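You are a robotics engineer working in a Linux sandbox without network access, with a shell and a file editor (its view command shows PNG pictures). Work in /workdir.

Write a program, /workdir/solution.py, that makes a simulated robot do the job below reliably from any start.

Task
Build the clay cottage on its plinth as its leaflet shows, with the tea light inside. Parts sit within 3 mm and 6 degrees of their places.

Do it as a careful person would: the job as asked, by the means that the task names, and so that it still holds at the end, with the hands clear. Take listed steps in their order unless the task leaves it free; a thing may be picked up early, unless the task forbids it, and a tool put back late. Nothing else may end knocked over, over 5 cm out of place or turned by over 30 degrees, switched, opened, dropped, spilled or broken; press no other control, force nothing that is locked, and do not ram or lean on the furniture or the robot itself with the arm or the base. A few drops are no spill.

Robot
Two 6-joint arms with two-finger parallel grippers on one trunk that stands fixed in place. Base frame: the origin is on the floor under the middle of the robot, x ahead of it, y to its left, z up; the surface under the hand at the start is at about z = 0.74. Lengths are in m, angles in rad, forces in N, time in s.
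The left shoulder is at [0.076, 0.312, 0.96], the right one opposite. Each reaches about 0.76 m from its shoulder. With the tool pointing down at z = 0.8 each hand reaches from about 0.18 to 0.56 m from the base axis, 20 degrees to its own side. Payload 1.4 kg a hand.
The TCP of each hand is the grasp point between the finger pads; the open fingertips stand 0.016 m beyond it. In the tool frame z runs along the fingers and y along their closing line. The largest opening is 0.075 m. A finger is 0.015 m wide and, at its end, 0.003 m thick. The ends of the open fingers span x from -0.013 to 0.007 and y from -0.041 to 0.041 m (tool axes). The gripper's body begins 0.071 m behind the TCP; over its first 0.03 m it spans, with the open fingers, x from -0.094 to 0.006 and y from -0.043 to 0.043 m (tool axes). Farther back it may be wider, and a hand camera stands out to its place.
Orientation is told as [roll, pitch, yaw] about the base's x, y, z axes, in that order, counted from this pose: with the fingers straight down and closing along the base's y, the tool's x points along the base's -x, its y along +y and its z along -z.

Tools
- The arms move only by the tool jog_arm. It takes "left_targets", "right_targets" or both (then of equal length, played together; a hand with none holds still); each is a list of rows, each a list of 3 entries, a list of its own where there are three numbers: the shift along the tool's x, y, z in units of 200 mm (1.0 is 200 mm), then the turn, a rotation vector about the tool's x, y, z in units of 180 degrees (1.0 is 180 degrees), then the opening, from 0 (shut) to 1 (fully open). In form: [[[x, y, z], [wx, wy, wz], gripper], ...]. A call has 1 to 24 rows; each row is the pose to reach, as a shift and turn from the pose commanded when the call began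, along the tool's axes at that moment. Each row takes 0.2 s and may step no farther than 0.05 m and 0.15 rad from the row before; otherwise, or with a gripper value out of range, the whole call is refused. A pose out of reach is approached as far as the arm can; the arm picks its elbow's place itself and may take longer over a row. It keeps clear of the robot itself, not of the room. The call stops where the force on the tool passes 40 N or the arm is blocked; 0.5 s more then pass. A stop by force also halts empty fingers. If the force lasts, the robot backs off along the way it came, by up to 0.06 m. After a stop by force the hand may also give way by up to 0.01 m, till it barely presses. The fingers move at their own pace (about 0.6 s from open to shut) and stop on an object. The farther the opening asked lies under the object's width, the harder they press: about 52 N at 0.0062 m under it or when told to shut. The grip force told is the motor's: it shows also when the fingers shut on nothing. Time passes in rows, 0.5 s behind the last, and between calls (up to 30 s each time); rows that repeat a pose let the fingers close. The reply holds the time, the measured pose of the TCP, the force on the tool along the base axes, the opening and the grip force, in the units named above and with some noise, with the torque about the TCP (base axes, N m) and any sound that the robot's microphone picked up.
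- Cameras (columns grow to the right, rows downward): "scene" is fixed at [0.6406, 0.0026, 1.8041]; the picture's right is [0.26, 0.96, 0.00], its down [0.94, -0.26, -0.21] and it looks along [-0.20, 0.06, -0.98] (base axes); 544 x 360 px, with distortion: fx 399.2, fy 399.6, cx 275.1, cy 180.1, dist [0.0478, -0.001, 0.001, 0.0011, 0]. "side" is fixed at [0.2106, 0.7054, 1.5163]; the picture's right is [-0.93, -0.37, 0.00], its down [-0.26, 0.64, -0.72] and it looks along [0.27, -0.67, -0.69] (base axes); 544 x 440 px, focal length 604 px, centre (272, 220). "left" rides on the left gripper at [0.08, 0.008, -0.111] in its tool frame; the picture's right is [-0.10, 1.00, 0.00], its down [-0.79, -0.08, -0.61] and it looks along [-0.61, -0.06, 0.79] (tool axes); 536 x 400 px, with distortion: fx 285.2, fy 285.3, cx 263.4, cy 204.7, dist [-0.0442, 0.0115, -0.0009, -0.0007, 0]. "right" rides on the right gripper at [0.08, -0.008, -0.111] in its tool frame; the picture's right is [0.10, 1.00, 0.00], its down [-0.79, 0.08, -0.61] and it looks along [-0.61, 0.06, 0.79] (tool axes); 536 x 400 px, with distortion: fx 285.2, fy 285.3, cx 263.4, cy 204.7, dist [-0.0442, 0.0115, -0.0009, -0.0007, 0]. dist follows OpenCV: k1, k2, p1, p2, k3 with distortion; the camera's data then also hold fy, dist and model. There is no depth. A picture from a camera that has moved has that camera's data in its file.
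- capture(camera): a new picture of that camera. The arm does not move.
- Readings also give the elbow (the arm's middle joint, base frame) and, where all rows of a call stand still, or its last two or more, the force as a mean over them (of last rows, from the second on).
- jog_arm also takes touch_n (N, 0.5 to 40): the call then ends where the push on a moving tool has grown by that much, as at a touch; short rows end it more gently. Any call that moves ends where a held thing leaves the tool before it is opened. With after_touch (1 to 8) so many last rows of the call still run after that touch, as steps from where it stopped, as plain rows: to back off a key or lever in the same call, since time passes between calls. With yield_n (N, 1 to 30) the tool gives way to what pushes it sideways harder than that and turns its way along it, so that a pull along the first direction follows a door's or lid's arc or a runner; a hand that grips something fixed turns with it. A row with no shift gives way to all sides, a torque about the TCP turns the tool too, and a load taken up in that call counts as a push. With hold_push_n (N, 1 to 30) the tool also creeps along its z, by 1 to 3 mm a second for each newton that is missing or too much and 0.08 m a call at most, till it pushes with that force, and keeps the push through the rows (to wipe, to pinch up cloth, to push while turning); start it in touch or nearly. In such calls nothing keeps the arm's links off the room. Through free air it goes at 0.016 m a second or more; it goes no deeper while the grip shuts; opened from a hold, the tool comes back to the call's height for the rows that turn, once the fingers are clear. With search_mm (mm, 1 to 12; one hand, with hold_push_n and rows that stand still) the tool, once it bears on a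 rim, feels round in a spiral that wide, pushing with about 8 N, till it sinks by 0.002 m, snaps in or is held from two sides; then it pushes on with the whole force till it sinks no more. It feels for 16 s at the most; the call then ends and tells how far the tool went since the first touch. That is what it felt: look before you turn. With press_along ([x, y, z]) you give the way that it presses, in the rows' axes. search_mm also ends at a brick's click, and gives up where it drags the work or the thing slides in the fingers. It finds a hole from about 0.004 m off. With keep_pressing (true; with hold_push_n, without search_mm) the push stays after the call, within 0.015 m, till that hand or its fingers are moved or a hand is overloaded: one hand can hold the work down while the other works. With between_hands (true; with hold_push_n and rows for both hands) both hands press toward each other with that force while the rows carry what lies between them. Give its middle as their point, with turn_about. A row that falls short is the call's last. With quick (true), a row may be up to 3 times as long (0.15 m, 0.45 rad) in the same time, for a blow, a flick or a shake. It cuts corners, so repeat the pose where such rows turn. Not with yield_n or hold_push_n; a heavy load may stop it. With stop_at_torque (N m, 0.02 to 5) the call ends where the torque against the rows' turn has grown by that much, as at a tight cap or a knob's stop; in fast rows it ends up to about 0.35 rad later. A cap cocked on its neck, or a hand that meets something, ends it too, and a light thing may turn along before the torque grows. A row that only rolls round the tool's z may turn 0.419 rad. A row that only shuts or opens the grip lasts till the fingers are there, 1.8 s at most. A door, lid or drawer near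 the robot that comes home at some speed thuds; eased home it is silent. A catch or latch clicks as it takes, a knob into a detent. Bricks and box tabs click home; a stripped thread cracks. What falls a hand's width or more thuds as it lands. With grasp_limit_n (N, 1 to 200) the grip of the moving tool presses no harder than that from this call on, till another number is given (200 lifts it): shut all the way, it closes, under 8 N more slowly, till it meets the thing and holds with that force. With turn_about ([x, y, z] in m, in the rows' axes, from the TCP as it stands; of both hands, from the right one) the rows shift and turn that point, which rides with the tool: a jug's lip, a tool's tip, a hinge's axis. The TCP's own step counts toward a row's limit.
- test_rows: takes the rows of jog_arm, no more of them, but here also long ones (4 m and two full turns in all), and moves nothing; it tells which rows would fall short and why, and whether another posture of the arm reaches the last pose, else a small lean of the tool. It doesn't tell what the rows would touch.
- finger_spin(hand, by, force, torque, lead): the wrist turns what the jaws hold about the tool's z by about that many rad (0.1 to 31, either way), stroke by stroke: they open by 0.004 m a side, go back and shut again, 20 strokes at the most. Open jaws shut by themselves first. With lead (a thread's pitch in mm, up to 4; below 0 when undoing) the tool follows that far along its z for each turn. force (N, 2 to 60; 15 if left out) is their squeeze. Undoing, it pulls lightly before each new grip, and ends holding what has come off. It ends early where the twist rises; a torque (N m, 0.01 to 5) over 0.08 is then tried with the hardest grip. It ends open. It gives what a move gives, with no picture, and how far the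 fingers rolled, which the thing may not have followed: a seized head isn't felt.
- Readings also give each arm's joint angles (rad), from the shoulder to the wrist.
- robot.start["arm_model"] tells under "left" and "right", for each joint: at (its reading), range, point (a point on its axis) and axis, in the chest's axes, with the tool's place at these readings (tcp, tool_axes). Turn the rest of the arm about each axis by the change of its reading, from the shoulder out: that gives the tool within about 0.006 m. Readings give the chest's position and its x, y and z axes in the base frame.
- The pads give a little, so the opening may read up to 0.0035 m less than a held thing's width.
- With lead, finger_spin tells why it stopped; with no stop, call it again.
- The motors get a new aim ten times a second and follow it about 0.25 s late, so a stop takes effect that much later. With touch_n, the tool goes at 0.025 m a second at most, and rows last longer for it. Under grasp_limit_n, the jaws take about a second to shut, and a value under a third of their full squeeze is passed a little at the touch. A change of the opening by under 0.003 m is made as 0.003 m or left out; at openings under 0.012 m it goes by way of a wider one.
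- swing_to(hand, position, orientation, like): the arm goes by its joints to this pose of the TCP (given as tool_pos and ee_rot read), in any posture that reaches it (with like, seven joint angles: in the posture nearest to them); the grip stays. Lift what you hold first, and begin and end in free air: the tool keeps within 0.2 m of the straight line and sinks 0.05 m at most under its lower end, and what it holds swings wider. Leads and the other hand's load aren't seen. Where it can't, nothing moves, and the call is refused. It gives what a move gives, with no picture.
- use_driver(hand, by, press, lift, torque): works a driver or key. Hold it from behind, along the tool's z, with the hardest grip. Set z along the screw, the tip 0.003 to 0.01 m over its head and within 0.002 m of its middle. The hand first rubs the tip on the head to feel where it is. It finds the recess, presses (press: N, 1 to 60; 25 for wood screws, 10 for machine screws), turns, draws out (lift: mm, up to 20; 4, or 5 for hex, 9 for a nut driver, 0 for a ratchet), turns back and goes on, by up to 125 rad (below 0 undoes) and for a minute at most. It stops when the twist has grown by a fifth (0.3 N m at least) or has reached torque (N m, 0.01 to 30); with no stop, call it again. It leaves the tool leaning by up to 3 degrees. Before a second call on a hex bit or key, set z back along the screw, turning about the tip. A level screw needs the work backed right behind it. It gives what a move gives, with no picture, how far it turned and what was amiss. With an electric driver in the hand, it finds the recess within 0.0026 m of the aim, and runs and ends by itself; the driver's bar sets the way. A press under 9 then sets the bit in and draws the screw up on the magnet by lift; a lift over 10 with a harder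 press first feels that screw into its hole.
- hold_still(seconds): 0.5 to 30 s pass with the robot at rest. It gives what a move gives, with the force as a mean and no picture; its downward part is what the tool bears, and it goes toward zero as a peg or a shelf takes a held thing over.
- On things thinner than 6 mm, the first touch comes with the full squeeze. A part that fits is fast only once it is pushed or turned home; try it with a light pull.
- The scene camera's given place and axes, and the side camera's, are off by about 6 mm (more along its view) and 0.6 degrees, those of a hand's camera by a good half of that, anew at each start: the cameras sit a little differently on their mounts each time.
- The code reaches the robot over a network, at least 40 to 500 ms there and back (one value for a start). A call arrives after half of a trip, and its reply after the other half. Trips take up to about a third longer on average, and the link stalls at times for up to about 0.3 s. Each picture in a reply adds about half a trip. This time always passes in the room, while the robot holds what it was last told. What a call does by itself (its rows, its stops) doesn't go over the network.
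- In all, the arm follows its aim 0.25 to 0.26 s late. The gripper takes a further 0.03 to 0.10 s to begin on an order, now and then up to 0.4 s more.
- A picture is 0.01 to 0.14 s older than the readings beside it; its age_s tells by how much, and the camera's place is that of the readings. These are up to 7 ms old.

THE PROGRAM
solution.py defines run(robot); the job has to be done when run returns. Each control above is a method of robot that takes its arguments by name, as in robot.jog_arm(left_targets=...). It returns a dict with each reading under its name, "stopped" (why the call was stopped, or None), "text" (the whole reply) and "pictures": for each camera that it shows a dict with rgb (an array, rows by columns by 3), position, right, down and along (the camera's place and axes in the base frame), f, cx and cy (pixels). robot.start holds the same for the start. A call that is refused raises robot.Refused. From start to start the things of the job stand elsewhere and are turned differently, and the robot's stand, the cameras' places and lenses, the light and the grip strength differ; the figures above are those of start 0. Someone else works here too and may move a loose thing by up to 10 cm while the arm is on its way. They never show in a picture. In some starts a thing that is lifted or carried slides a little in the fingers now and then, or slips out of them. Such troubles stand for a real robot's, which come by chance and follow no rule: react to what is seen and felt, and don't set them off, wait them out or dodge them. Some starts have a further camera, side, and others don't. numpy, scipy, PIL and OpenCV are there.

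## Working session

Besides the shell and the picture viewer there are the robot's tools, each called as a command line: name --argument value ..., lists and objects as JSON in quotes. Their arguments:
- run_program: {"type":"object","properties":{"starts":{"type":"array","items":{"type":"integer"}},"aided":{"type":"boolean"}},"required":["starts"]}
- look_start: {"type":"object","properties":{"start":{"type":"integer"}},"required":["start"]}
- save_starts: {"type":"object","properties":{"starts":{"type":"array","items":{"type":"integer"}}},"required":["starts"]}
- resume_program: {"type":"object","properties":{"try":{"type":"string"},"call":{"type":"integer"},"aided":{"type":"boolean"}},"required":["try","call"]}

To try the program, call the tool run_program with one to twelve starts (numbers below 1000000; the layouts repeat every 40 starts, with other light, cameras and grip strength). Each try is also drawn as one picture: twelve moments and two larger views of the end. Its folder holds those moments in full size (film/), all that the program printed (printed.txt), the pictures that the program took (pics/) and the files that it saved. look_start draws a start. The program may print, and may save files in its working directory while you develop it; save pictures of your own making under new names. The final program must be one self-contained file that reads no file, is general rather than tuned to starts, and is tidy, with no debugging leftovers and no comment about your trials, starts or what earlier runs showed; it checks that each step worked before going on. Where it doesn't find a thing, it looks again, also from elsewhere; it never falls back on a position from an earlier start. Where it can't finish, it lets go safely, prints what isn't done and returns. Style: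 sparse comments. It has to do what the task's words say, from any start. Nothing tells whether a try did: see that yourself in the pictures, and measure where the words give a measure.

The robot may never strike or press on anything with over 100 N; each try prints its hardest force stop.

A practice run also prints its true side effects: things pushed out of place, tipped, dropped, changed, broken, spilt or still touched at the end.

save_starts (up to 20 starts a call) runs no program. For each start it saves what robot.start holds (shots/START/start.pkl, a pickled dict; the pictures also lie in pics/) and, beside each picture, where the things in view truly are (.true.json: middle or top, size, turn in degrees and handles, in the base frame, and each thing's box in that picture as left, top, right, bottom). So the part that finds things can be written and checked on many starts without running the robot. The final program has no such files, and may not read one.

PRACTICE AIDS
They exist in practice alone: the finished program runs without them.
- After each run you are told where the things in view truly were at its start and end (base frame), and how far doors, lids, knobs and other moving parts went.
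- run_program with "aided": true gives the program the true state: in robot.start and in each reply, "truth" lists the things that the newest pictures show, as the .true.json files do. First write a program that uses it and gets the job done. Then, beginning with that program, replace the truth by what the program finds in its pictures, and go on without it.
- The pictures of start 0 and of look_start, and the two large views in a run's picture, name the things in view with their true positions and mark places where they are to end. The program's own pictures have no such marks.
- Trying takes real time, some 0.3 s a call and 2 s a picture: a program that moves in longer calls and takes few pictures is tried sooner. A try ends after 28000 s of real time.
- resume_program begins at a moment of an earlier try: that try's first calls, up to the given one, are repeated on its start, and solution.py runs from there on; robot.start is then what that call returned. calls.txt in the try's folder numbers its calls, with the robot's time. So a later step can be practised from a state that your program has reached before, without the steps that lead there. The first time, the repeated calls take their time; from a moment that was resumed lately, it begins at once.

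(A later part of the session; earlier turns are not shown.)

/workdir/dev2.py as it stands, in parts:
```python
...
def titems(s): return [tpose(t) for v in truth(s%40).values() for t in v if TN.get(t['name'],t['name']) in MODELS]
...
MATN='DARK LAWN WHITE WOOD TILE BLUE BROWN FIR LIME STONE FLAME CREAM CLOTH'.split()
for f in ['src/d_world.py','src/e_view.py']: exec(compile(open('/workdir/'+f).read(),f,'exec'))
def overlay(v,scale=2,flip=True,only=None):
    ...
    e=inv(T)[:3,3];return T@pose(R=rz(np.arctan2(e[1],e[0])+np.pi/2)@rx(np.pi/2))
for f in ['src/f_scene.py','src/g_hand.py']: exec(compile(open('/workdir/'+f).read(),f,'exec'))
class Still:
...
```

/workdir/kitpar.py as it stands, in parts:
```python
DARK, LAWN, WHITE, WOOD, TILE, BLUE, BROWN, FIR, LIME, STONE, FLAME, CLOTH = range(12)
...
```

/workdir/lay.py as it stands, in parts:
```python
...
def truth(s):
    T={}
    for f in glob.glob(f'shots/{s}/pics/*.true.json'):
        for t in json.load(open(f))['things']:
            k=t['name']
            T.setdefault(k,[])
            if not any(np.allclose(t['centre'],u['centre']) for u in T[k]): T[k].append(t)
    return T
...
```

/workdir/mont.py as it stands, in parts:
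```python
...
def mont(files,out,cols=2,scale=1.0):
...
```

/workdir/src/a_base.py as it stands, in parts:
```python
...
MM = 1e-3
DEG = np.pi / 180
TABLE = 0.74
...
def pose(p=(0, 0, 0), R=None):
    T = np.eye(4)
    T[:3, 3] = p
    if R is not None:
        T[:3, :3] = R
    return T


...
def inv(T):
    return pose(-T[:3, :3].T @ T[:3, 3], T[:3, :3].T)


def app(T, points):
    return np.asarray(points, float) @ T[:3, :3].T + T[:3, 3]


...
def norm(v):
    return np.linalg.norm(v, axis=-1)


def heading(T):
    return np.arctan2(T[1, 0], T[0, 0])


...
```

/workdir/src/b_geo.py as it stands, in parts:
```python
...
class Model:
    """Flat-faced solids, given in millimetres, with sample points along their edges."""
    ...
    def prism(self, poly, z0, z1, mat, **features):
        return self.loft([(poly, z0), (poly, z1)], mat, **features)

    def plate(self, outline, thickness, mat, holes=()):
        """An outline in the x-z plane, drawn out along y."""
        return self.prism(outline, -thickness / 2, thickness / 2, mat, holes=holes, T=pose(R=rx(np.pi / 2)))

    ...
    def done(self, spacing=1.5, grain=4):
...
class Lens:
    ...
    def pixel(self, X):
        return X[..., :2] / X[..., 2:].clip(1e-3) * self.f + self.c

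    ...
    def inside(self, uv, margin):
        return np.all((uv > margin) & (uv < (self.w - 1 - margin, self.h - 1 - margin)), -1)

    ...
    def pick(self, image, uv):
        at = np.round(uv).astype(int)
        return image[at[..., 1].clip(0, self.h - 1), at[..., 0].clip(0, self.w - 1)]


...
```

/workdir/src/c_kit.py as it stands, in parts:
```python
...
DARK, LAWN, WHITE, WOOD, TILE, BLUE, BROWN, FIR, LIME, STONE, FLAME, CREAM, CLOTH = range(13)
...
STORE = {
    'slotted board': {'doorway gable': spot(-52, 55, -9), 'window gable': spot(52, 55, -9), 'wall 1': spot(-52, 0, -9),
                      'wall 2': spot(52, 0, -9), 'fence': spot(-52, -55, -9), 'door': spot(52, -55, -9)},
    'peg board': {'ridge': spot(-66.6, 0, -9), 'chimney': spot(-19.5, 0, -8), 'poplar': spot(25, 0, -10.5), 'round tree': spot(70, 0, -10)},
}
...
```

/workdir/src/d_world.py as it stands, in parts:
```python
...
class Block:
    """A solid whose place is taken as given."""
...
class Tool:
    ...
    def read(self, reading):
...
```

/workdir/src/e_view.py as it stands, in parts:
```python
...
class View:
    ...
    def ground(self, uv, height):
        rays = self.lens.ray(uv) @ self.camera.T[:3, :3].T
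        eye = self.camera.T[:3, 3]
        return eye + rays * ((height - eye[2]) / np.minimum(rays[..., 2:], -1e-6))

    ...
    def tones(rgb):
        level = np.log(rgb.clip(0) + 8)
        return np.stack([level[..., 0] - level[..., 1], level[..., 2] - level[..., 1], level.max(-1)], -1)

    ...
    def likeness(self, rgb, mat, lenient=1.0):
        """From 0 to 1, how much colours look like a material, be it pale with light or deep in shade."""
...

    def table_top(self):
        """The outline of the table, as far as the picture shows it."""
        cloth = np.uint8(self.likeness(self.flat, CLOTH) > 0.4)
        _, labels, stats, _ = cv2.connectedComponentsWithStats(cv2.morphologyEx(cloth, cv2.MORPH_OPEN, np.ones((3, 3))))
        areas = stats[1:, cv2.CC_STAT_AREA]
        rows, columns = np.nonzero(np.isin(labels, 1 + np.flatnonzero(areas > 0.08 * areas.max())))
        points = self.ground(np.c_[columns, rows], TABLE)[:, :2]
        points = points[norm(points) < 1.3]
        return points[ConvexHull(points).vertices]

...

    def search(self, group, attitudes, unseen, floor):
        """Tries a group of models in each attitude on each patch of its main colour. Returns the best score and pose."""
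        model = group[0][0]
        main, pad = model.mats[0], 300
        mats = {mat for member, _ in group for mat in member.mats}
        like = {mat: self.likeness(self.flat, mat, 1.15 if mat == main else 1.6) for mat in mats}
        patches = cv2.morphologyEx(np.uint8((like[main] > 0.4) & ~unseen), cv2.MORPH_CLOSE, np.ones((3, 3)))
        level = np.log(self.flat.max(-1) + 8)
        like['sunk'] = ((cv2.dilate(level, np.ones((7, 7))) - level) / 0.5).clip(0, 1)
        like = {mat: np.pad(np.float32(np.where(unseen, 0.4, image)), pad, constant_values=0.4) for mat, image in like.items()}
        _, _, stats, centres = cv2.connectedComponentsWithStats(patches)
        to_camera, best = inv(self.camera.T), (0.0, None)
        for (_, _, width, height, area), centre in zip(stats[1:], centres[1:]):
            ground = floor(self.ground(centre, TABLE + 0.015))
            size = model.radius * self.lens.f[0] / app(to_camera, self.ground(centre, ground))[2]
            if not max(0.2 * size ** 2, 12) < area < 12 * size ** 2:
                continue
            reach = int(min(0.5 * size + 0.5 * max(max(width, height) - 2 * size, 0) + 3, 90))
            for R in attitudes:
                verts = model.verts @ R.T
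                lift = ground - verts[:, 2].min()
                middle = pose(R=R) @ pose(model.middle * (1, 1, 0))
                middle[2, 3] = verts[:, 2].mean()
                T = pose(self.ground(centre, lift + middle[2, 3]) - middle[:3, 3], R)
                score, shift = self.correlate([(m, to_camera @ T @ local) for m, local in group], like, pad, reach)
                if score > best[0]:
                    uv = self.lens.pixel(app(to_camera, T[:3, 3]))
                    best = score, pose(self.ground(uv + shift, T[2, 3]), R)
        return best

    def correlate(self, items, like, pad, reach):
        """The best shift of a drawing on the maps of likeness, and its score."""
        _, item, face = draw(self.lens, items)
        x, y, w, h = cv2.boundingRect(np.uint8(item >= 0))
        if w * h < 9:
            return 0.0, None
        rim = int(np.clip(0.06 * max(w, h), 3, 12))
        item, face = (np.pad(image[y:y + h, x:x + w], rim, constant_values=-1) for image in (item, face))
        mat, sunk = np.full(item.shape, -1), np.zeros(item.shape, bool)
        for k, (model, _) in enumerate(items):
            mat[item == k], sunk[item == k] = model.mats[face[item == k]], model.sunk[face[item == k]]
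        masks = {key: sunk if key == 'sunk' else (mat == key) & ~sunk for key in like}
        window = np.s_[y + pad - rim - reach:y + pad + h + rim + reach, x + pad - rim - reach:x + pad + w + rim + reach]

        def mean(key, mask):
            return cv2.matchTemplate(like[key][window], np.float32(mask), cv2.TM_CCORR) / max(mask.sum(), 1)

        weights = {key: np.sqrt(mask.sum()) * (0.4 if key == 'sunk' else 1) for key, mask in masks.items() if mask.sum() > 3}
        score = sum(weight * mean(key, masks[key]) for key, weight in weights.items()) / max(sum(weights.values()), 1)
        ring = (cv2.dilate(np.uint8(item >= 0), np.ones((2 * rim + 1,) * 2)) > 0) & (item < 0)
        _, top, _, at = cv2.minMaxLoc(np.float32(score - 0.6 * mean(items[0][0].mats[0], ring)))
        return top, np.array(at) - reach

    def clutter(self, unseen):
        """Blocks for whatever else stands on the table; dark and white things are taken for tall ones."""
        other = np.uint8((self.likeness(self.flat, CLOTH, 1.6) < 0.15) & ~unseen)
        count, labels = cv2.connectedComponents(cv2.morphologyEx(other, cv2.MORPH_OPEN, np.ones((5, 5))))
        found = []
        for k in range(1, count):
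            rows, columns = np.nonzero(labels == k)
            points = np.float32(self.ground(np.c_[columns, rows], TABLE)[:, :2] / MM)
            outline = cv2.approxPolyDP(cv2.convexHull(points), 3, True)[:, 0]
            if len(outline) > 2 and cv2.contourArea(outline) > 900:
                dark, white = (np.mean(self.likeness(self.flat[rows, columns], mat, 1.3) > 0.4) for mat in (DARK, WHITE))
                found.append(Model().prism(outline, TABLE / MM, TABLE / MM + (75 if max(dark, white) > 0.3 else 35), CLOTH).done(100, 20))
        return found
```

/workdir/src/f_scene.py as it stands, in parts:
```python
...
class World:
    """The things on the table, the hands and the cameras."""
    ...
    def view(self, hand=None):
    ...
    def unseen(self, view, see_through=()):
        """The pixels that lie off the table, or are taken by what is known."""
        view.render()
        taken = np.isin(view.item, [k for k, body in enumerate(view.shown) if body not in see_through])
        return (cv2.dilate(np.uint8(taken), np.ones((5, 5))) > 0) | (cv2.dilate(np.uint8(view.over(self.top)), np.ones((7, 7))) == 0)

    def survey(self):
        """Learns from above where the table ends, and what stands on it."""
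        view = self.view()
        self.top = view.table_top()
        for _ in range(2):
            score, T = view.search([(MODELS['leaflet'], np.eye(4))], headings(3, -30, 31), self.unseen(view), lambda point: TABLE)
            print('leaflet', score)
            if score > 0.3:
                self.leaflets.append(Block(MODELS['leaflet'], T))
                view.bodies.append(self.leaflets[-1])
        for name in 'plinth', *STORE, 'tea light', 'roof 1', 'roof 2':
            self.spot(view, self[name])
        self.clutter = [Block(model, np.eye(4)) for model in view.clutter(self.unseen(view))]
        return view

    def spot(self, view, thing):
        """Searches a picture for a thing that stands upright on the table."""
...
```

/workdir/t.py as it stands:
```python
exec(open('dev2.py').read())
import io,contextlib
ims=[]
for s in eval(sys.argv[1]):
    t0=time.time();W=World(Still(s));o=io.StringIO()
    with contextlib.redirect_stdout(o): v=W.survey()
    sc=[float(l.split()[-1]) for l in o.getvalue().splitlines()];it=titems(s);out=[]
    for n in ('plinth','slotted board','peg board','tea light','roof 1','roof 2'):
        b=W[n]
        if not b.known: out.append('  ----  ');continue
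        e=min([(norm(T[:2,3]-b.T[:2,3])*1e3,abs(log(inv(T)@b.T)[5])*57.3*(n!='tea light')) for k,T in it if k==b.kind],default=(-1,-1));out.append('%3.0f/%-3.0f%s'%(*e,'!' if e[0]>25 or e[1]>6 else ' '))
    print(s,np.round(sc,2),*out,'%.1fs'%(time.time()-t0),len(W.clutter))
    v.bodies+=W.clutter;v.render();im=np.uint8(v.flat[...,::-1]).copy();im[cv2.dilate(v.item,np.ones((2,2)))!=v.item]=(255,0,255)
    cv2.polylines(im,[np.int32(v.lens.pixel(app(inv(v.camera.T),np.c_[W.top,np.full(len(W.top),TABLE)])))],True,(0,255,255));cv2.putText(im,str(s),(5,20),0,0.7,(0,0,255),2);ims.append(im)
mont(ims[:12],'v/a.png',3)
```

View /workdir/start0/pics/000_scene.png

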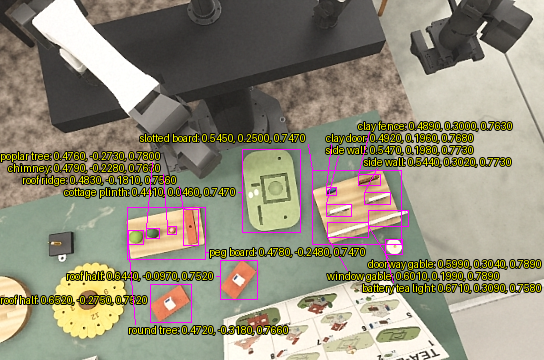

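View /workdir/start0/pics/000_side.png

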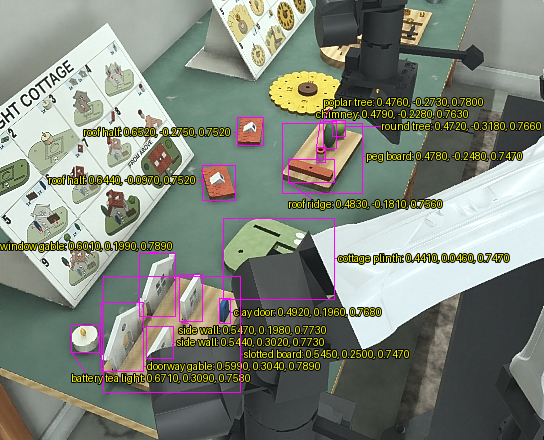

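View /workdir/v/a.png

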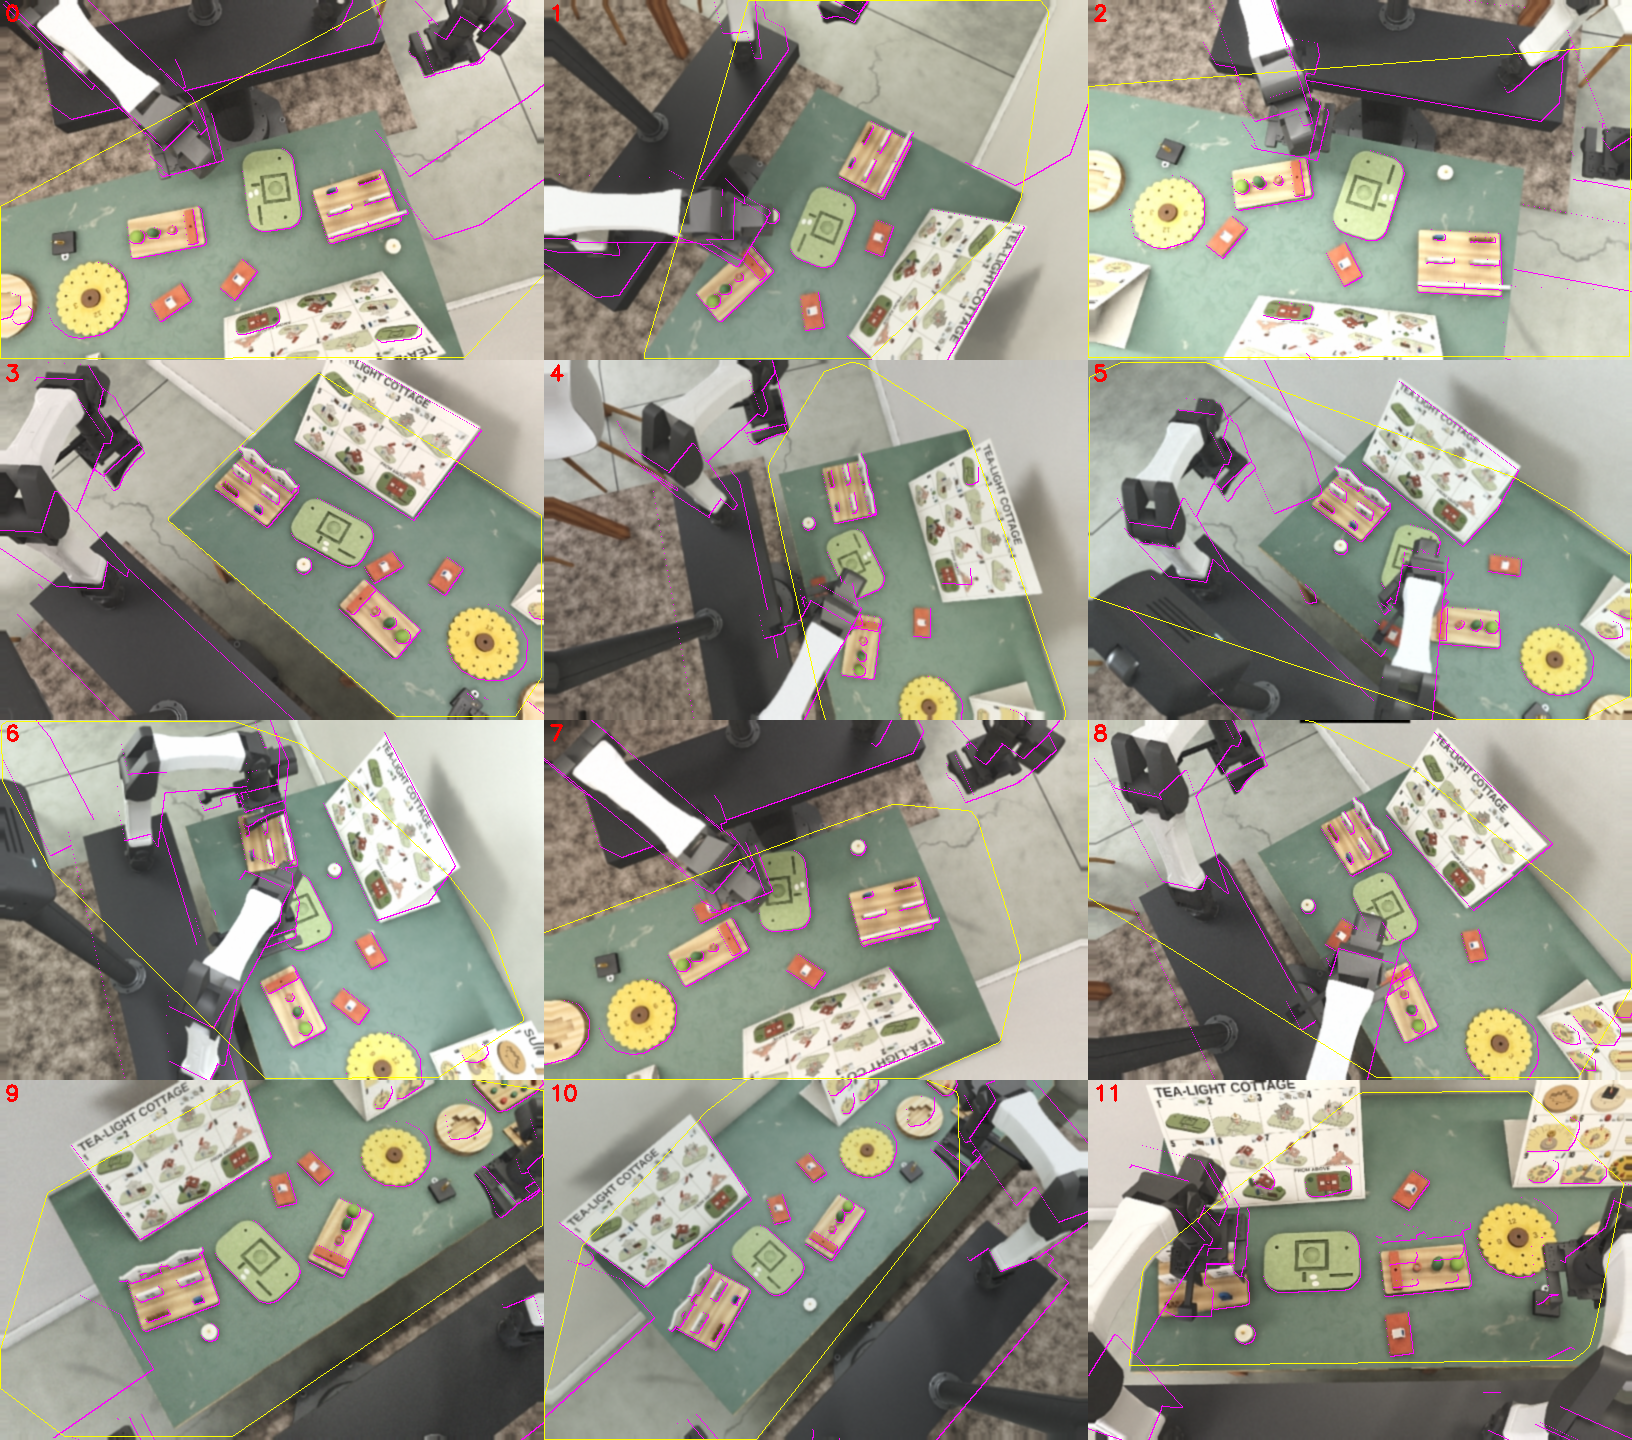

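```bash
cd /workdir && cat lay.py mont.py; ls runs shots/0 shots/0/pics; python3 -c "
from lay import truth
import json
for k,v in truth(0).items():
    print(k)
    for t in v: print('  ',json.dumps(t)[:260])
"
```

```text
import json,glob,pickle,numpy as np
def truth(s):
    T={}
    for f in glob.glob(f'shots/{s}/pics/*.true.json'):
        for t in json.load(open(f))['things']:
            k=t['name']
            T.setdefault(k,[])
            if not any(np.allclose(t['centre'],u['centre']) for u in T[k]): T[k].append(t)
    return T
if __name__=='__main__':
  names=set();keys=set()
  for s in range(40):
    T=truth(s);names|=set(T)
    for v in T.values():
        for t in v: keys|=set(t)
    d=pickle.load(open(f'shots/{s}/start.pkl','rb'))
    f=lambda n:' '.join('(%.3f %.3f %4d)'%(*t['centre'][:2],t['yaw']) for t in T.get(n,[]))
    print(s,'PL',f('cottage plinth'),'SB',f('slotted board'),'PB',f('peg board'),'TL',f('battery tea light'),'RF',f('roof half'),T['cottage plinth'][0]['foot_top_z'], list(d['pictures']))
  print(names,keys)
  for n in names:
    print(n,set(tuple(t['size']) for s in range(40) for t in truth(s).get(n,[])))
import sys,cv2,numpy as np
def mont(files,out,cols=2,scale=1.0):
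    ims=[cv2.imread(f) if isinstance(f,str) else f for f in files]
    ims=[i for i in ims if i is not None]
    ims=[cv2.resize(i,None,fx=scale,fy=scale,interpolation=cv2.INTER_CUBIC if scale>1 else cv2.INTER_AREA) for i in ims]
    h=max(i.shape[0] for i in ims);w=max(i.shape[1] for i in ims)
    rows=(len(ims)+cols-1)//cols
    o=np.zeros((rows*h,cols*w,3),np.uint8)
    for k,i in enumerate(ims):
        r,c=divmod(k,cols);o[r*h:r*h+i.shape[0],c*w:c*w+i.shape[1]]=i
    cv2.imwrite(out,o)
if __name__=='__main__':
    mont(sys.argv[4:],sys.argv[1],int(sys.argv[2]),float(sys.argv[3]))
runs:
002_start1
004_start0
005_start0
006_start38
007_start38
008_start38
009_start38
010_start38
011_start38
011_start78

shots/0:
pics
start.pkl

shots/0/pics:
000_left.json
000_left.png
000_left.true.json
000_right.json
000_right.png
000_right.true.json
000_scene.json
000_scene.png
000_scene.true.json
000_side.json
000_side.png
000_side.true.json
cottage plinth
   {"name": "cottage plinth", "centre": [0.441, 0.046, 0.747], "size": [0.215, 0.136, 0.014], "yaw": -8.0, "tilt": 0, "foot_top_z": [0.74, 0.754], "box": [223, 218, 334, 299]}
doorway gable
   {"name": "doorway gable", "centre": [0.599, 0.304, 0.789], "size": [0.105, 0.008, 0.086], "yaw": -88.0, "tilt": 0, "foot_top_z": [0.746, 0.833], "box": [101, 302, 143, 371]}
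window gable
   {"name": "window gable", "centre": [0.601, 0.199, 0.789], "size": [0.105, 0.008, 0.086], "yaw": -88.0, "tilt": 0, "foot_top_z": [0.746, 0.832], "box": [139, 253, 175, 316]}
side wall
   {"name": "side wall", "centre": [0.544, 0.302, 0.773], "size": [0.056, 0.008, 0.055], "yaw": -88.0, "tilt": 0, "foot_top_z": [0.746, 0.801], "box": [146, 326, 173, 358]}
   {"name": "side wall", "centre": [0.547, 0.198, 0.773], "size": [0.056, 0.008, 0.055], "yaw": -88.0, "tilt": 0, "foot_top_z": [0.746, 0.801], "box": [179, 274, 202, 321]}
clay door
   {"name": "clay door", "centre": [0.492, 0.196, 0.768], "size": [0.022, 0.007, 0.045], "yaw": -88.0, "tilt": 0, "foot_top_z": [0.746, 0.791], "box": [219, 298, 230, 323]}
clay fence
   {"name": "clay fence", "centre": [0.489, 0.3, 0.763], "size": [0.052, 0.007, 0.034], "yaw": -88.0, "tilt": 0, "foot_top_z": [0.746, 0.78]}
roof half
   {"name": "roof half", "centre": [0.644, -0.097, 0.752], "size": [0.049, 0.088, 0.023], "yaw": -143.0, "tilt": 0, "foot_top_z": [0.74, 0.763], "box": [202, 165, 235, 200]}
   {"name": "roof half", "centre": [0.652, -0.275, 0.752], "size": [0.049, 0.088, 0.023], "yaw": -162.0, "tilt": 0, "foot_top_z": [0.74, 0.763], "box": [237, 117, 263, 145]}
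roof ridge
   {"name": "roof ridge", "centre": [0.483, -0.181, 0.756], "size": [0.022, 0.088, 0.021], "yaw": -94.0, "tilt": 0, "foot_top_z": [0.746, 0.767], "box": [288, 159, 334, 182]}
chimney
   {"name": "chimney", "centre": [0.479, -0.228, 0.763], "size": [0.019, 0.019, 0.032], "yaw": -94.0, "tilt": 0, "foot_top_z": [0.747, 0.779], "box": [316, 147, 325, 162]}
poplar tree
   {"name": "poplar tree", "centre": [0.476, -0.273, 0.78], "size": [0.025, 0.025, 0.072], "yaw": -94.0, "tilt": 0, "foot_top_z": [0.744, 0.816], "box": [323, 121, 336, 148]}
round tree
   {"name": "round tree", "centre": [0.472, -0.318, 0.766], "size": [0.033, 0.033, 0.044], "yaw": -94.0, "tilt": 0, "foot_top_z": [0.744, 0.788], "box": [332, 120, 345, 136]}
battery tea light
   {"name": "battery tea light", "centre": [0.671, 0.309, 0.758], "size": [0.038, 0.038, 0.036], "yaw": -79.0, "tilt": 0, "foot_top_z": [0.74, 0.776], "box": [71, 325, 99, 352]}
peg board
   {"name": "peg board", "centre": [0.478, -0.248, 0.747], "size": [0.19, 0.1, 0.015], "yaw": -94.0, "tilt": 0, "foot_top_z": [0.74, 0.755], "box": [282, 123, 362, 193]}
slotted board
   {"name": "slotted board", "centre": [0.545, 0.25, 0.747], "size": [0.196, 0.146, 0.015], "yaw": -88.0, "tilt": 0, "foot_top_z": [0.74, 0.755], "box": [103, 276, 240, 392]}
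```

```bash
cd /workdir && python3 - <<'E'
import re
p='src/e_view.py';s=open(p).read()
s=s.replace("""        cloth = np.uint8(self.likeness(self.flat, CLOTH) > 0.4)
        _, labels, stats, _ = cv2.connectedComponentsWithStats(cv2.morphologyEx(cloth, cv2.MORPH_OPEN, np.ones((3, 3))))""",
"""        red, blue, _ = np.moveaxis(self.tones(self.flat) - self.neutral, -1, 0)
        cloth = np.uint8((self.likeness(self.flat, CLOTH) > 0.3) & (red < -0.11) & (red < blue - 0.06))
        _, labels, stats, _ = cv2.connectedComponentsWithStats(cv2.morphologyEx(cloth, cv2.MORPH_OPEN, np.ones((3, 3))))""")
s=s.replace("def search(self, group, attitudes, unseen, floor):","def search(self, group, attitudes, unseen, floor, blots=1):")
s=s.replace("""        patches = cv2.morphologyEx(""","""        like[main] = cv2.morphologyEx(like[main], cv2.MORPH_CLOSE, np.ones((blots, blots)))
        patches = cv2.morphologyEx(""")
s=s.replace("""        like = {mat: np.pad(np.float32(np.where(unseen, 0.4, image)), pad, constant_values=0.4) for mat, image in like.items()}
""","""        like['around'] = 0.4 * like[main] + 0.4 * (1 - self.likeness(self.flat, CLOTH, 2)) * (self.item < 0)
        like = {key: np.pad(np.float32(np.where(unseen, 0.3, image)), pad, constant_values=0.3) for key, image in like.items()}
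""")
s=s.replace("""        masks = {key: sunk if key == 'sunk' else (mat == key) & ~sunk for key in like}
""","""        masks = {'sunk': sunk, **{key: (mat == key) & ~sunk for key in np.unique(mat[mat >= 0])}}
""")
s=s.replace("""        ring = (cv2.dilate(np.uint8(item >= 0), np.ones((2 * rim + 1,) * 2)) > 0) & (item < 0)
        _, top, _, at = cv2.minMaxLoc(np.float32(score - 0.6 * mean(items[0][0].mats[0], ring)))""",
"""        inner, outer = (cv2.dilate(np.uint8(item >= 0), np.ones((2 * r + 1,) * 2)) for r in (1, rim))
        _, top, _, at = cv2.minMaxLoc(np.float32(score - mean('around', outer - inner)))""")
s=s.replace("rim = int(np.clip(0.06 * max(w, h), 3, 12))","rim = int(np.clip(0.06 * max(w, h), 4, 12))")
open(p,'w').write(s)
p='src/f_scene.py';s=open(p).read()
s=s.replace("self.unseen(view), lambda point: TABLE)\n            print('leaflet', score)\n            if score > 0.3:","self.unseen(view), lambda point: TABLE, 25)\n            print('leaflet', score)\n            if score > 0.15:")
open(p,'w').write(s)
E
python3 t.py 'range(12)'
```

```text
0 [0.51 0.2  0.79 0.4  0.3  0.4  0.77 0.77]  11/0    511/6  !   ----   854/0  !  12/0     14/0    7.8s 2
1 [0.52 0.16 0.79 0.32 0.75 0.41 0.76 0.76]  14/0      ----    12/0     11/0     13/0     14/0    5.4s 0
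2 [0.48 0.3  0.8  0.8  0.7  0.41 0.75 0.74]  18/1     17/1     17/1    845/0  !  15/1     17/0    10.3s 1
3 [0.56 0.17 0.81 0.38 0.   0.65 0.76 0.41]   6/0     -1/-1     ----     7/0      8/0      8/0    5.6s 2
4 [0.51 0.19 0.6  0.79 0.66 0.54 0.7  0.  ]  13/0     14/0     15/0     13/0     17/1      ----   6.4s 1
5 [0.48 0.24 0.19 0.42 0.62 0.61 0.73 0.  ]   ----     9/0      6/1      7/0      7/0      ----   9.2s 1
6 [0.5  0.08 0.4  0.47 0.86 0.48 0.8  0.78]  23/0     23/0     22/0     23/0     22/0     23/1    6.8s 2
7 [0.65 0.2  0.65 0.39 0.83 0.68 0.78 0.35]   9/0    954/10 !   6/0     11/0      7/0      ----   8.3s 2
8 [0.44 0.29 0.65 0.46 0.57 0.68 0.74 0.36]  17/0     18/1     17/1     18/0     16/0     18/0    6.1s 1
9 [0.49 0.24 0.77 0.78 0.83 0.47 0.73 0.72]  15/0     -1/-1    -1/-1   702/0  !  17/0     16/1    10.0s 3
10 [0.58 0.29 0.77 0.78 0.79 0.43 0.71 0.7 ]  13/1     -1/-1    -1/-1    12/0     12/180!  11/0    9.4s 3
11 [0.2  0.23 0.81 0.35 0.83 0.76 0.76 0.19]   9/1      ----    -1/-1    11/0      7/1      ----   7.8s 2
```

View /workdir/v/a.png

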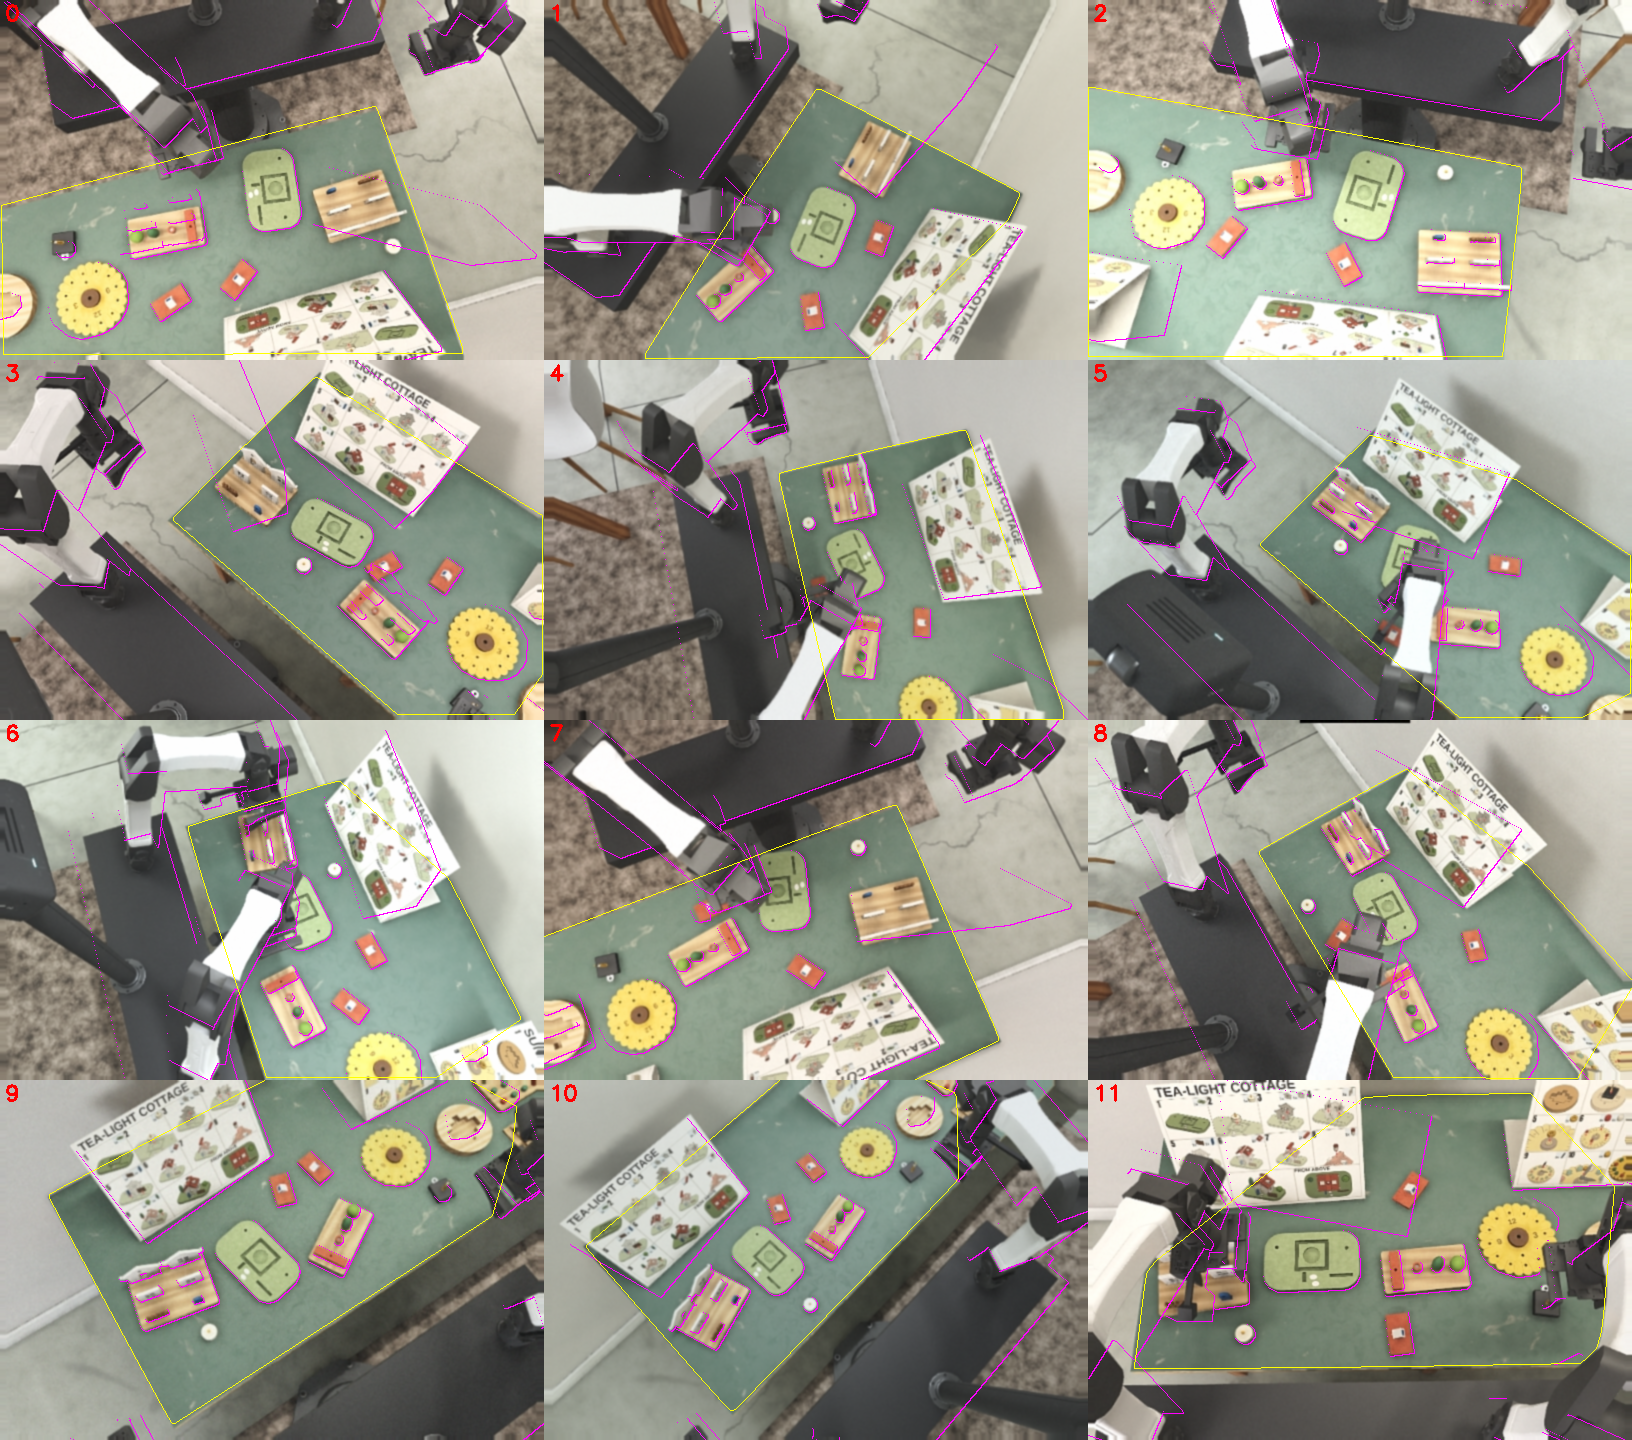

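```bash
cd /workdir && python3 - <<'E'
p='src/e_view.py';s=open(p).read()
s=s.replace("def search(self, group, attitudes, unseen, floor, blots=1):","def search(self, group, attitudes, unseen, floor):")
s=s.replace("""        like[main] = cv2.morphologyEx(like[main], cv2.MORPH_CLOSE, np.ones((blots, blots)))
""","")
a=s.index("    def clutter(self, unseen):")
s=s[:a]+'''    def blobs(self, unseen, width):
        """Patches on the table of at least that width: their outlines, and the shares of white and of dark in them."""
        size = 2 * int(width / 2 * self.lens.f[0] / (self.camera.T[2, 3] - TABLE)) + 1
        other = np.uint8(~self.cloth() & ~unseen)
        other = cv2.morphologyEx(other, cv2.MORPH_CLOSE, np.ones((3, 3)))
        count, labels = cv2.connectedComponents(cv2.morphologyEx(other, cv2.MORPH_OPEN, cv2.getStructuringElement(cv2.MORPH_ELLIPSE, (size, size))))
        for k in range(1, count):
            rows, columns = np.nonzero(labels == k)
            points = np.float32(self.ground(np.c_[columns, rows], TABLE)[:, :2] / MM)
            outline = cv2.approxPolyDP(cv2.convexHull(points), 3, True)[:, 0]
            if len(outline) > 2:
                yield outline, *(np.mean(self.likeness(self.flat[rows, columns], mat, 1.3) > 0.4) for mat in (WHITE, DARK))

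    def leaflets(self, unseen):
        """Wedges for the leaflets, which lean back from a foot that faces the robot."""
        cloth = self.cloth()
        for outline, white, _ in self.blobs(unseen, 0.07):
            if white < 0.35 or cv2.contourArea(outline) < 6000:
                continue
            sides = np.roll(outline, -1, 0) - outline
            k = np.argmax(-sides[:, 1] * (sides[:, 1] / norm(sides)) ** 4)
            T = spot(*outline[k], TABLE / MM, np.arctan2(sides[k, 0], -sides[k, 1]) / DEG)
            x, y, _ = app(inv(T), np.c_[outline * MM, np.full(len(outline), TABLE)]).T / MM
            ends = np.array([y[x < 60].min(), y[x < 60].max()])
            beyond = self.lens.pixel(app(inv(self.camera.T) @ T, np.array([(10, ends[0] - 25, 0), (10, ends[1] + 25, 0)]) * MM))
            hidden = ~(self.lens.inside(beyond, 0) & self.lens.pick(cloth, beyond))
            ends += np.array([-1, 1]) * (10 + hidden * max(420 - np.ptp(ends), 0))
            yield Block(Model().plate([(0, 0), (200, 0), (146, 265), (140, 265)], np.ptp(ends), WHITE).done(100, 25), T @ spot(0, ends.mean(), 0))

    def clutter(self, unseen):
        """Blocks for whatever else stands on the table; dark and white things are taken for tall ones."""
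        return [Block(Model().prism(outline, 0, 75 if max(white, dark) > 0.3 else 35, CLOTH).done(100, 20), pose((0, 0, TABLE)))
                for outline, white, dark in self.blobs(unseen, 0.03)]
'''
s=s.replace('''    def table_top(self):
        """The outline of the table, as far as the picture shows it."""
        red, blue, _ = np.moveaxis(self.tones(self.flat) - self.neutral, -1, 0)
        cloth = np.uint8((self.likeness(self.flat, CLOTH) > 0.3) & (red < -0.11) & (red < blue - 0.06))
        _, labels, stats, _ = cv2.connectedComponentsWithStats(cv2.morphologyEx(cloth, cv2.MORPH_OPEN, np.ones((3, 3))))''',
'''    def cloth(self):
        red, blue, _ = np.moveaxis(self.tones(self.flat) - self.neutral, -1, 0)
        return (self.likeness(self.flat, CLOTH, 1.3) > 0.3) & (red < -0.11) & (red < blue - 0.06)

    def table_top(self):
        """The outline of the table, as far as the picture shows it."""
        _, labels, stats, _ = cv2.connectedComponentsWithStats(cv2.morphologyEx(np.uint8(self.cloth()), cv2.MORPH_OPEN, np.ones((3, 3))))''')
open(p,'w').write(s)
p='src/f_scene.py';s=open(p).read()
a=s.index("        for _ in range(2):");b=s.index("        for name in 'plinth', *STORE, 'tea")
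s=s[:a]+"        self.leaflets = list(view.leaflets(self.unseen(view)))\n        view.bodies += self.leaflets\n"+s[b:]
s=s.replace("[Block(model, np.eye(4)) for model in view.clutter(self.unseen(view))]","view.clutter(self.unseen(view))")
open(p,'w').write(s)
p='t.py';s=open(p).read()
s=s.replace("len(W.clutter))","len(W.clutter),[(b.T[:2,3].round(2).tolist(),round(heading(b.T)*57.3),round(np.ptp(b.model.verts[:,1])*1e3)) for b in W.leaflets])")
open(p,'w').write(s)
E
python3 t.py 'range(12)'
cat > t2.py <<'E'
exec(open('dev2.py').read())
ims=[]
for s in range(40):
    W=World(Still(s));v=W.view();it=dict(titems(s))
    if 'tea light' not in it: continue
    uv=v.lens.pixel(app(inv(v.camera.T),app(it['tea light'],(0,0,0.016)))).astype(int)
    x,y=uv
    if not v.lens.inside(uv,20): continue
    ims.append(cv2.resize(np.uint8(v.flat[y-20:y+20,x-20:x+20,::-1]),None,fx=3,fy=3,interpolation=cv2.INTER_NEAREST))
mont(ims,'v/b.png',10)
E
python3 t2.py
```

```text
0 [0.79 0.8  0.79 0.47 0.78 0.76]   2/1      2/0      3/0      3/0      3/0      4/1    7.7s 5 [([0.72, 0.06], 0, 465)]
1 [0.79 0.78 0.74 0.44 0.77 0.76]  12/0     12/0     11/0     10/0     12/0     13/0    5.4s 0 [([0.72, 0.0], -6, 457)]
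2 [0.8  0.8  0.7  0.41 0.75 0.74]  20/1     17/1     20/1    694/0  !  17/1     20/1    7.1s 2 [([0.41, -0.81], 7, 440), ([0.65, -0.67], -1, 440), ([0.65, 0.02], 4, 451)]
3 [0.81 0.81 0.81 0.65 0.76 0.74]   5/0     -1/-1     6/0      6/0      4/0      6/0    6.8s 2 [([0.75, 0.09], 3, 450), ([0.72, -0.67], -1, 440)]
4 [0.6  0.79 0.66 0.54 0.7  0.  ]  13/0     14/0     15/0     13/0     17/1      ----   4.7s 1 [([0.7, 0.09], -1, 463), ([0.67, -0.64], -6, 440)]
5 [0.32 0.81 0.64 0.61 0.73 0.  ]   ----     7/0      4/1      5/0      5/0      ----   6.8s 4 [([0.67, 0.1], -2, 461), ([0.68, -0.72], 1, 440)]
6 [0.4  0.47 0.86 0.49 0.8  0.78]  23/0     23/0     22/0     23/0     22/0     23/1    5.7s 1 [([0.64, 0.14], 1, 453), ([0.65, -0.65], 10, 440)]
7 [0.65 0.85 0.83 0.66 0.77 0.36]   7/0      8/0      5/0     10/0      5/0      6/179! 8.2s 6 [([0.65, -0.06], 2, 463)]
8 [0.65 0.8  0.58 0.67 0.74 0.35]  16/0     17/1     16/1     17/0     15/0      ----   5.4s 2 [([0.68, 0.15], 2, 453), ([0.66, -0.62], -1, 440)]
9 [0.77 0.78 0.83 0.47 0.73 0.72]  15/0     -1/-1    -1/-1   702/0  !  17/0     16/1    9.6s 4 [([0.73, -0.61], 0, 440), ([0.76, 0.09], 4, 457)]
10 [0.77 0.78 0.79 0.43 0.71 0.7 ]  13/1     -1/-1    -1/-1    12/0     12/180!  11/0    8.5s 4 [([0.72, -0.63], 1, 440), ([0.74, 0.18], 1, 452)]
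11 [0.81 0.37 0.23 0.77 0.76 0.74]  17/1    506/3  !   ----    20/0     17/1     14/1    6.2s 3 [([0.62, -0.63], 1, 440), ([0.57, 0.14], 5, 440)]
```

View /workdir/v/b.png

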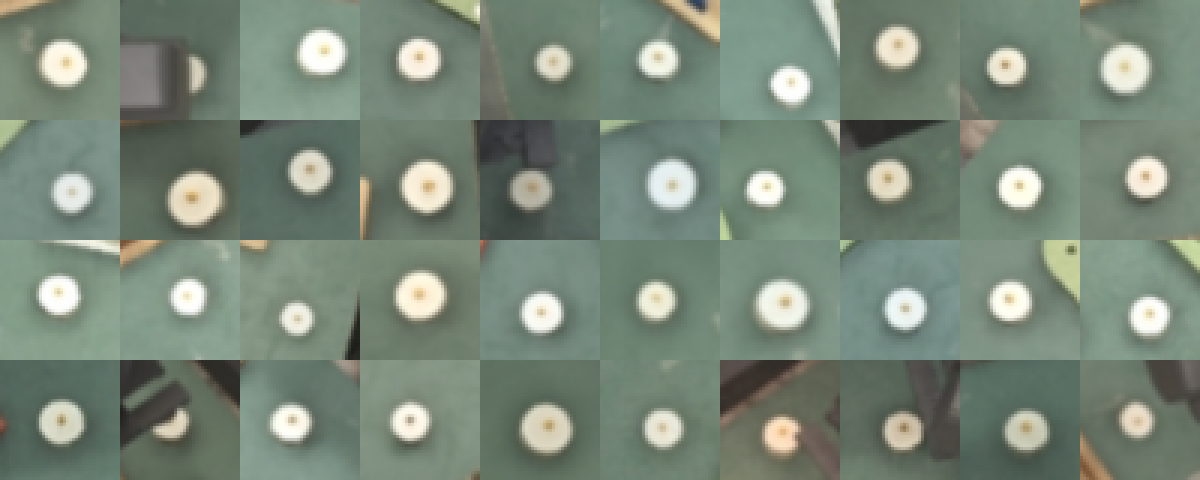

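```bash
cd /workdir && python3 - <<'E'
p='src/e_view.py';s=open(p).read()
s=s.replace("for key, mask in masks.items() if mask.sum() > 3}","for key, mask in masks.items() if mask.sum() > 16}")
s=s.replace("like['around'] = 0.4 * like[main] + 0.4 *","like['around'] = 0.4 * like[main] + 0.5 *")
s=s.replace("np.mean(self.likeness(self.flat[rows, columns], mat, 1.3) > 0.4)","np.mean(self.likeness(self.flat[rows, columns], mat) > 0.4)")
s=s.replace("""        if w * h < 9:
            return 0.0, None""","""        if np.sum(item >= 0) < 40:
            return 0.0, None""")
open(p,'w').write(s)
E
cat > t2.py <<'E'
exec(open('dev2.py').read())
A=[]
for s in range(40):
    W=World(Still(s));v=W.view();W.top=v.table_top()
    print(s,[(np.round(o.mean(0)/10).astype(int).tolist(),round(cv2.contourArea(o)/1000),round(w,2)) for o,w,d in v.blobs(W.unseen(v),0.07) if w>0.12])
E
python3 t2.py | sed 's/np.float64//g'
```

```text
0 [([80, 13], 81, (0.44))]
1 [([82, 3], 69, (0.62))]
2 [([47, -63], 13, (0.33)), ([74, -51], 24, (0.58)), ([72, 2], 56, (0.22))]
3 [([88, 14], 111, (0.67)), ([55, 28], 35, (0.19)), ([78, -49], 8, (0.75))]
4 [([84, 8], 135, (0.27)), ([48, 31], 33, (0.14)), ([80, -47], 20, (0.69))]
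5 [([78, 9], 88, (0.69)), ([55, 22], 34, (0.2)), ([76, -56], 21, (0.6)), ([40, -55], 2, (0.55))]
6 [([74, 14], 82, (0.69)), ([67, -47], 6, (0.59))]
7 [([75, -1], 102, (0.68)), ([68, -55], 1, (0.87))]
8 [([78, 16], 98, (0.65)), ([53, 32], 33, (0.15)), ([77, -50], 33, (0.56))]
9 [([78, -48], 22, (0.64)), ([89, 10], 115, (0.53)), ([60, 30], 34, (0.16))]
10 [([78, -49], 32, (0.6)), ([87, 17], 117, (0.61)), ([57, 29], 35, (0.12))]
11 [([72, -52], 37, (0.48)), ([68, 7], 47, (0.3))]
12 [([77, 14], 95, (0.7)), ([69, -52], 7, (0.72))]
13 [([86, -1], 133, (0.72))]
14 [([67, -55], 11, (0.61)), ([72, 3], 47, (0.65))]
15 [([87, 0], 83, (0.65)), ([74, -60], 8, (0.56))]
16 [([74, 17], 86, (0.56)), ([49, 34], 35, (0.18)), ([76, -48], 26, (0.4))]
17 [([75, -7], 74, (0.42))]
18 [([79, 8], 86, (0.22))]
19 [([84, -64], 68, (0.54)), ([88, 10], 131, (0.64)), ([52, 24], 34, (0.19))]
20 [([85, -12], 121, (0.2)), ([80, -65], 34, (0.36)), ([48, 19], 34, (0.13)), ([51, -72], 8, (0.14))]
21 [([77, -54], 16, (0.45)), ([88, -1], 122, (0.22)), ([59, 23], 35, (0.17))]
22 [([72, -55], 44, (0.42)), ([80, 9], 120, (0.28)), ([47, 29], 33, (0.14))]
23 [([82, -6], 107, (0.24)), ([51, 19], 33, (0.12)), ([75, -50], 14, (0.58))]
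24 [([67, -49], 41, (0.64)), ([37, 31], 26, (0.14)), ([72, 0], 85, (0.74))]
25 [([76, -11], 105, (0.73))]
26 [([48, 26], 32, (0.13)), ([73, -49], 3, (0.56)), ([71, 1], 31, (0.28))]
27 [([71, -48], 14, (0.66)), ([81, 15], 145, (0.68)), ([52, 30], 34, (0.14))]
28 [([86, 1], 117, (0.66)), ([56, 16], 32, (0.14)), ([81, -64], 43, (0.37))]
29 [([77, -64], 90, (0.47)), ([83, 2], 107, (0.61)), ([55, 29], 38, (0.2))]
30 [([66, -1], 70, (0.68)), ([60, -47], 5, (0.78))]
31 [([66, -62], 94, (0.49)), ([67, 6], 105, (0.22)), ([38, 31], 29, (0.14))]
32 [([77, -64], 91, (0.54)), ([81, 2], 99, (0.72))]
33 [([76, -55], 44, (0.4)), ([82, -5], 131, (0.52)), ([56, 26], 36, (0.2))]
34 [([67, -54], 5, (0.74)), ([69, -1], 50, (0.67))]
35 [([89, -4], 120, (0.37)), ([59, 28], 33, (0.17)), ([81, -53], 28, (0.56))]
36 []
37 [([40, 22], 26, (0.17)), ([75, 7], 90, (0.43)), ([68, -62], 28, (0.43))]
38 [([70, 23], 77, (0.68)), ([60, -48], 4, (0.57))]
39 [([85, -70], 103, (0.56)), ([88, 12], 115, (0.7))]
```

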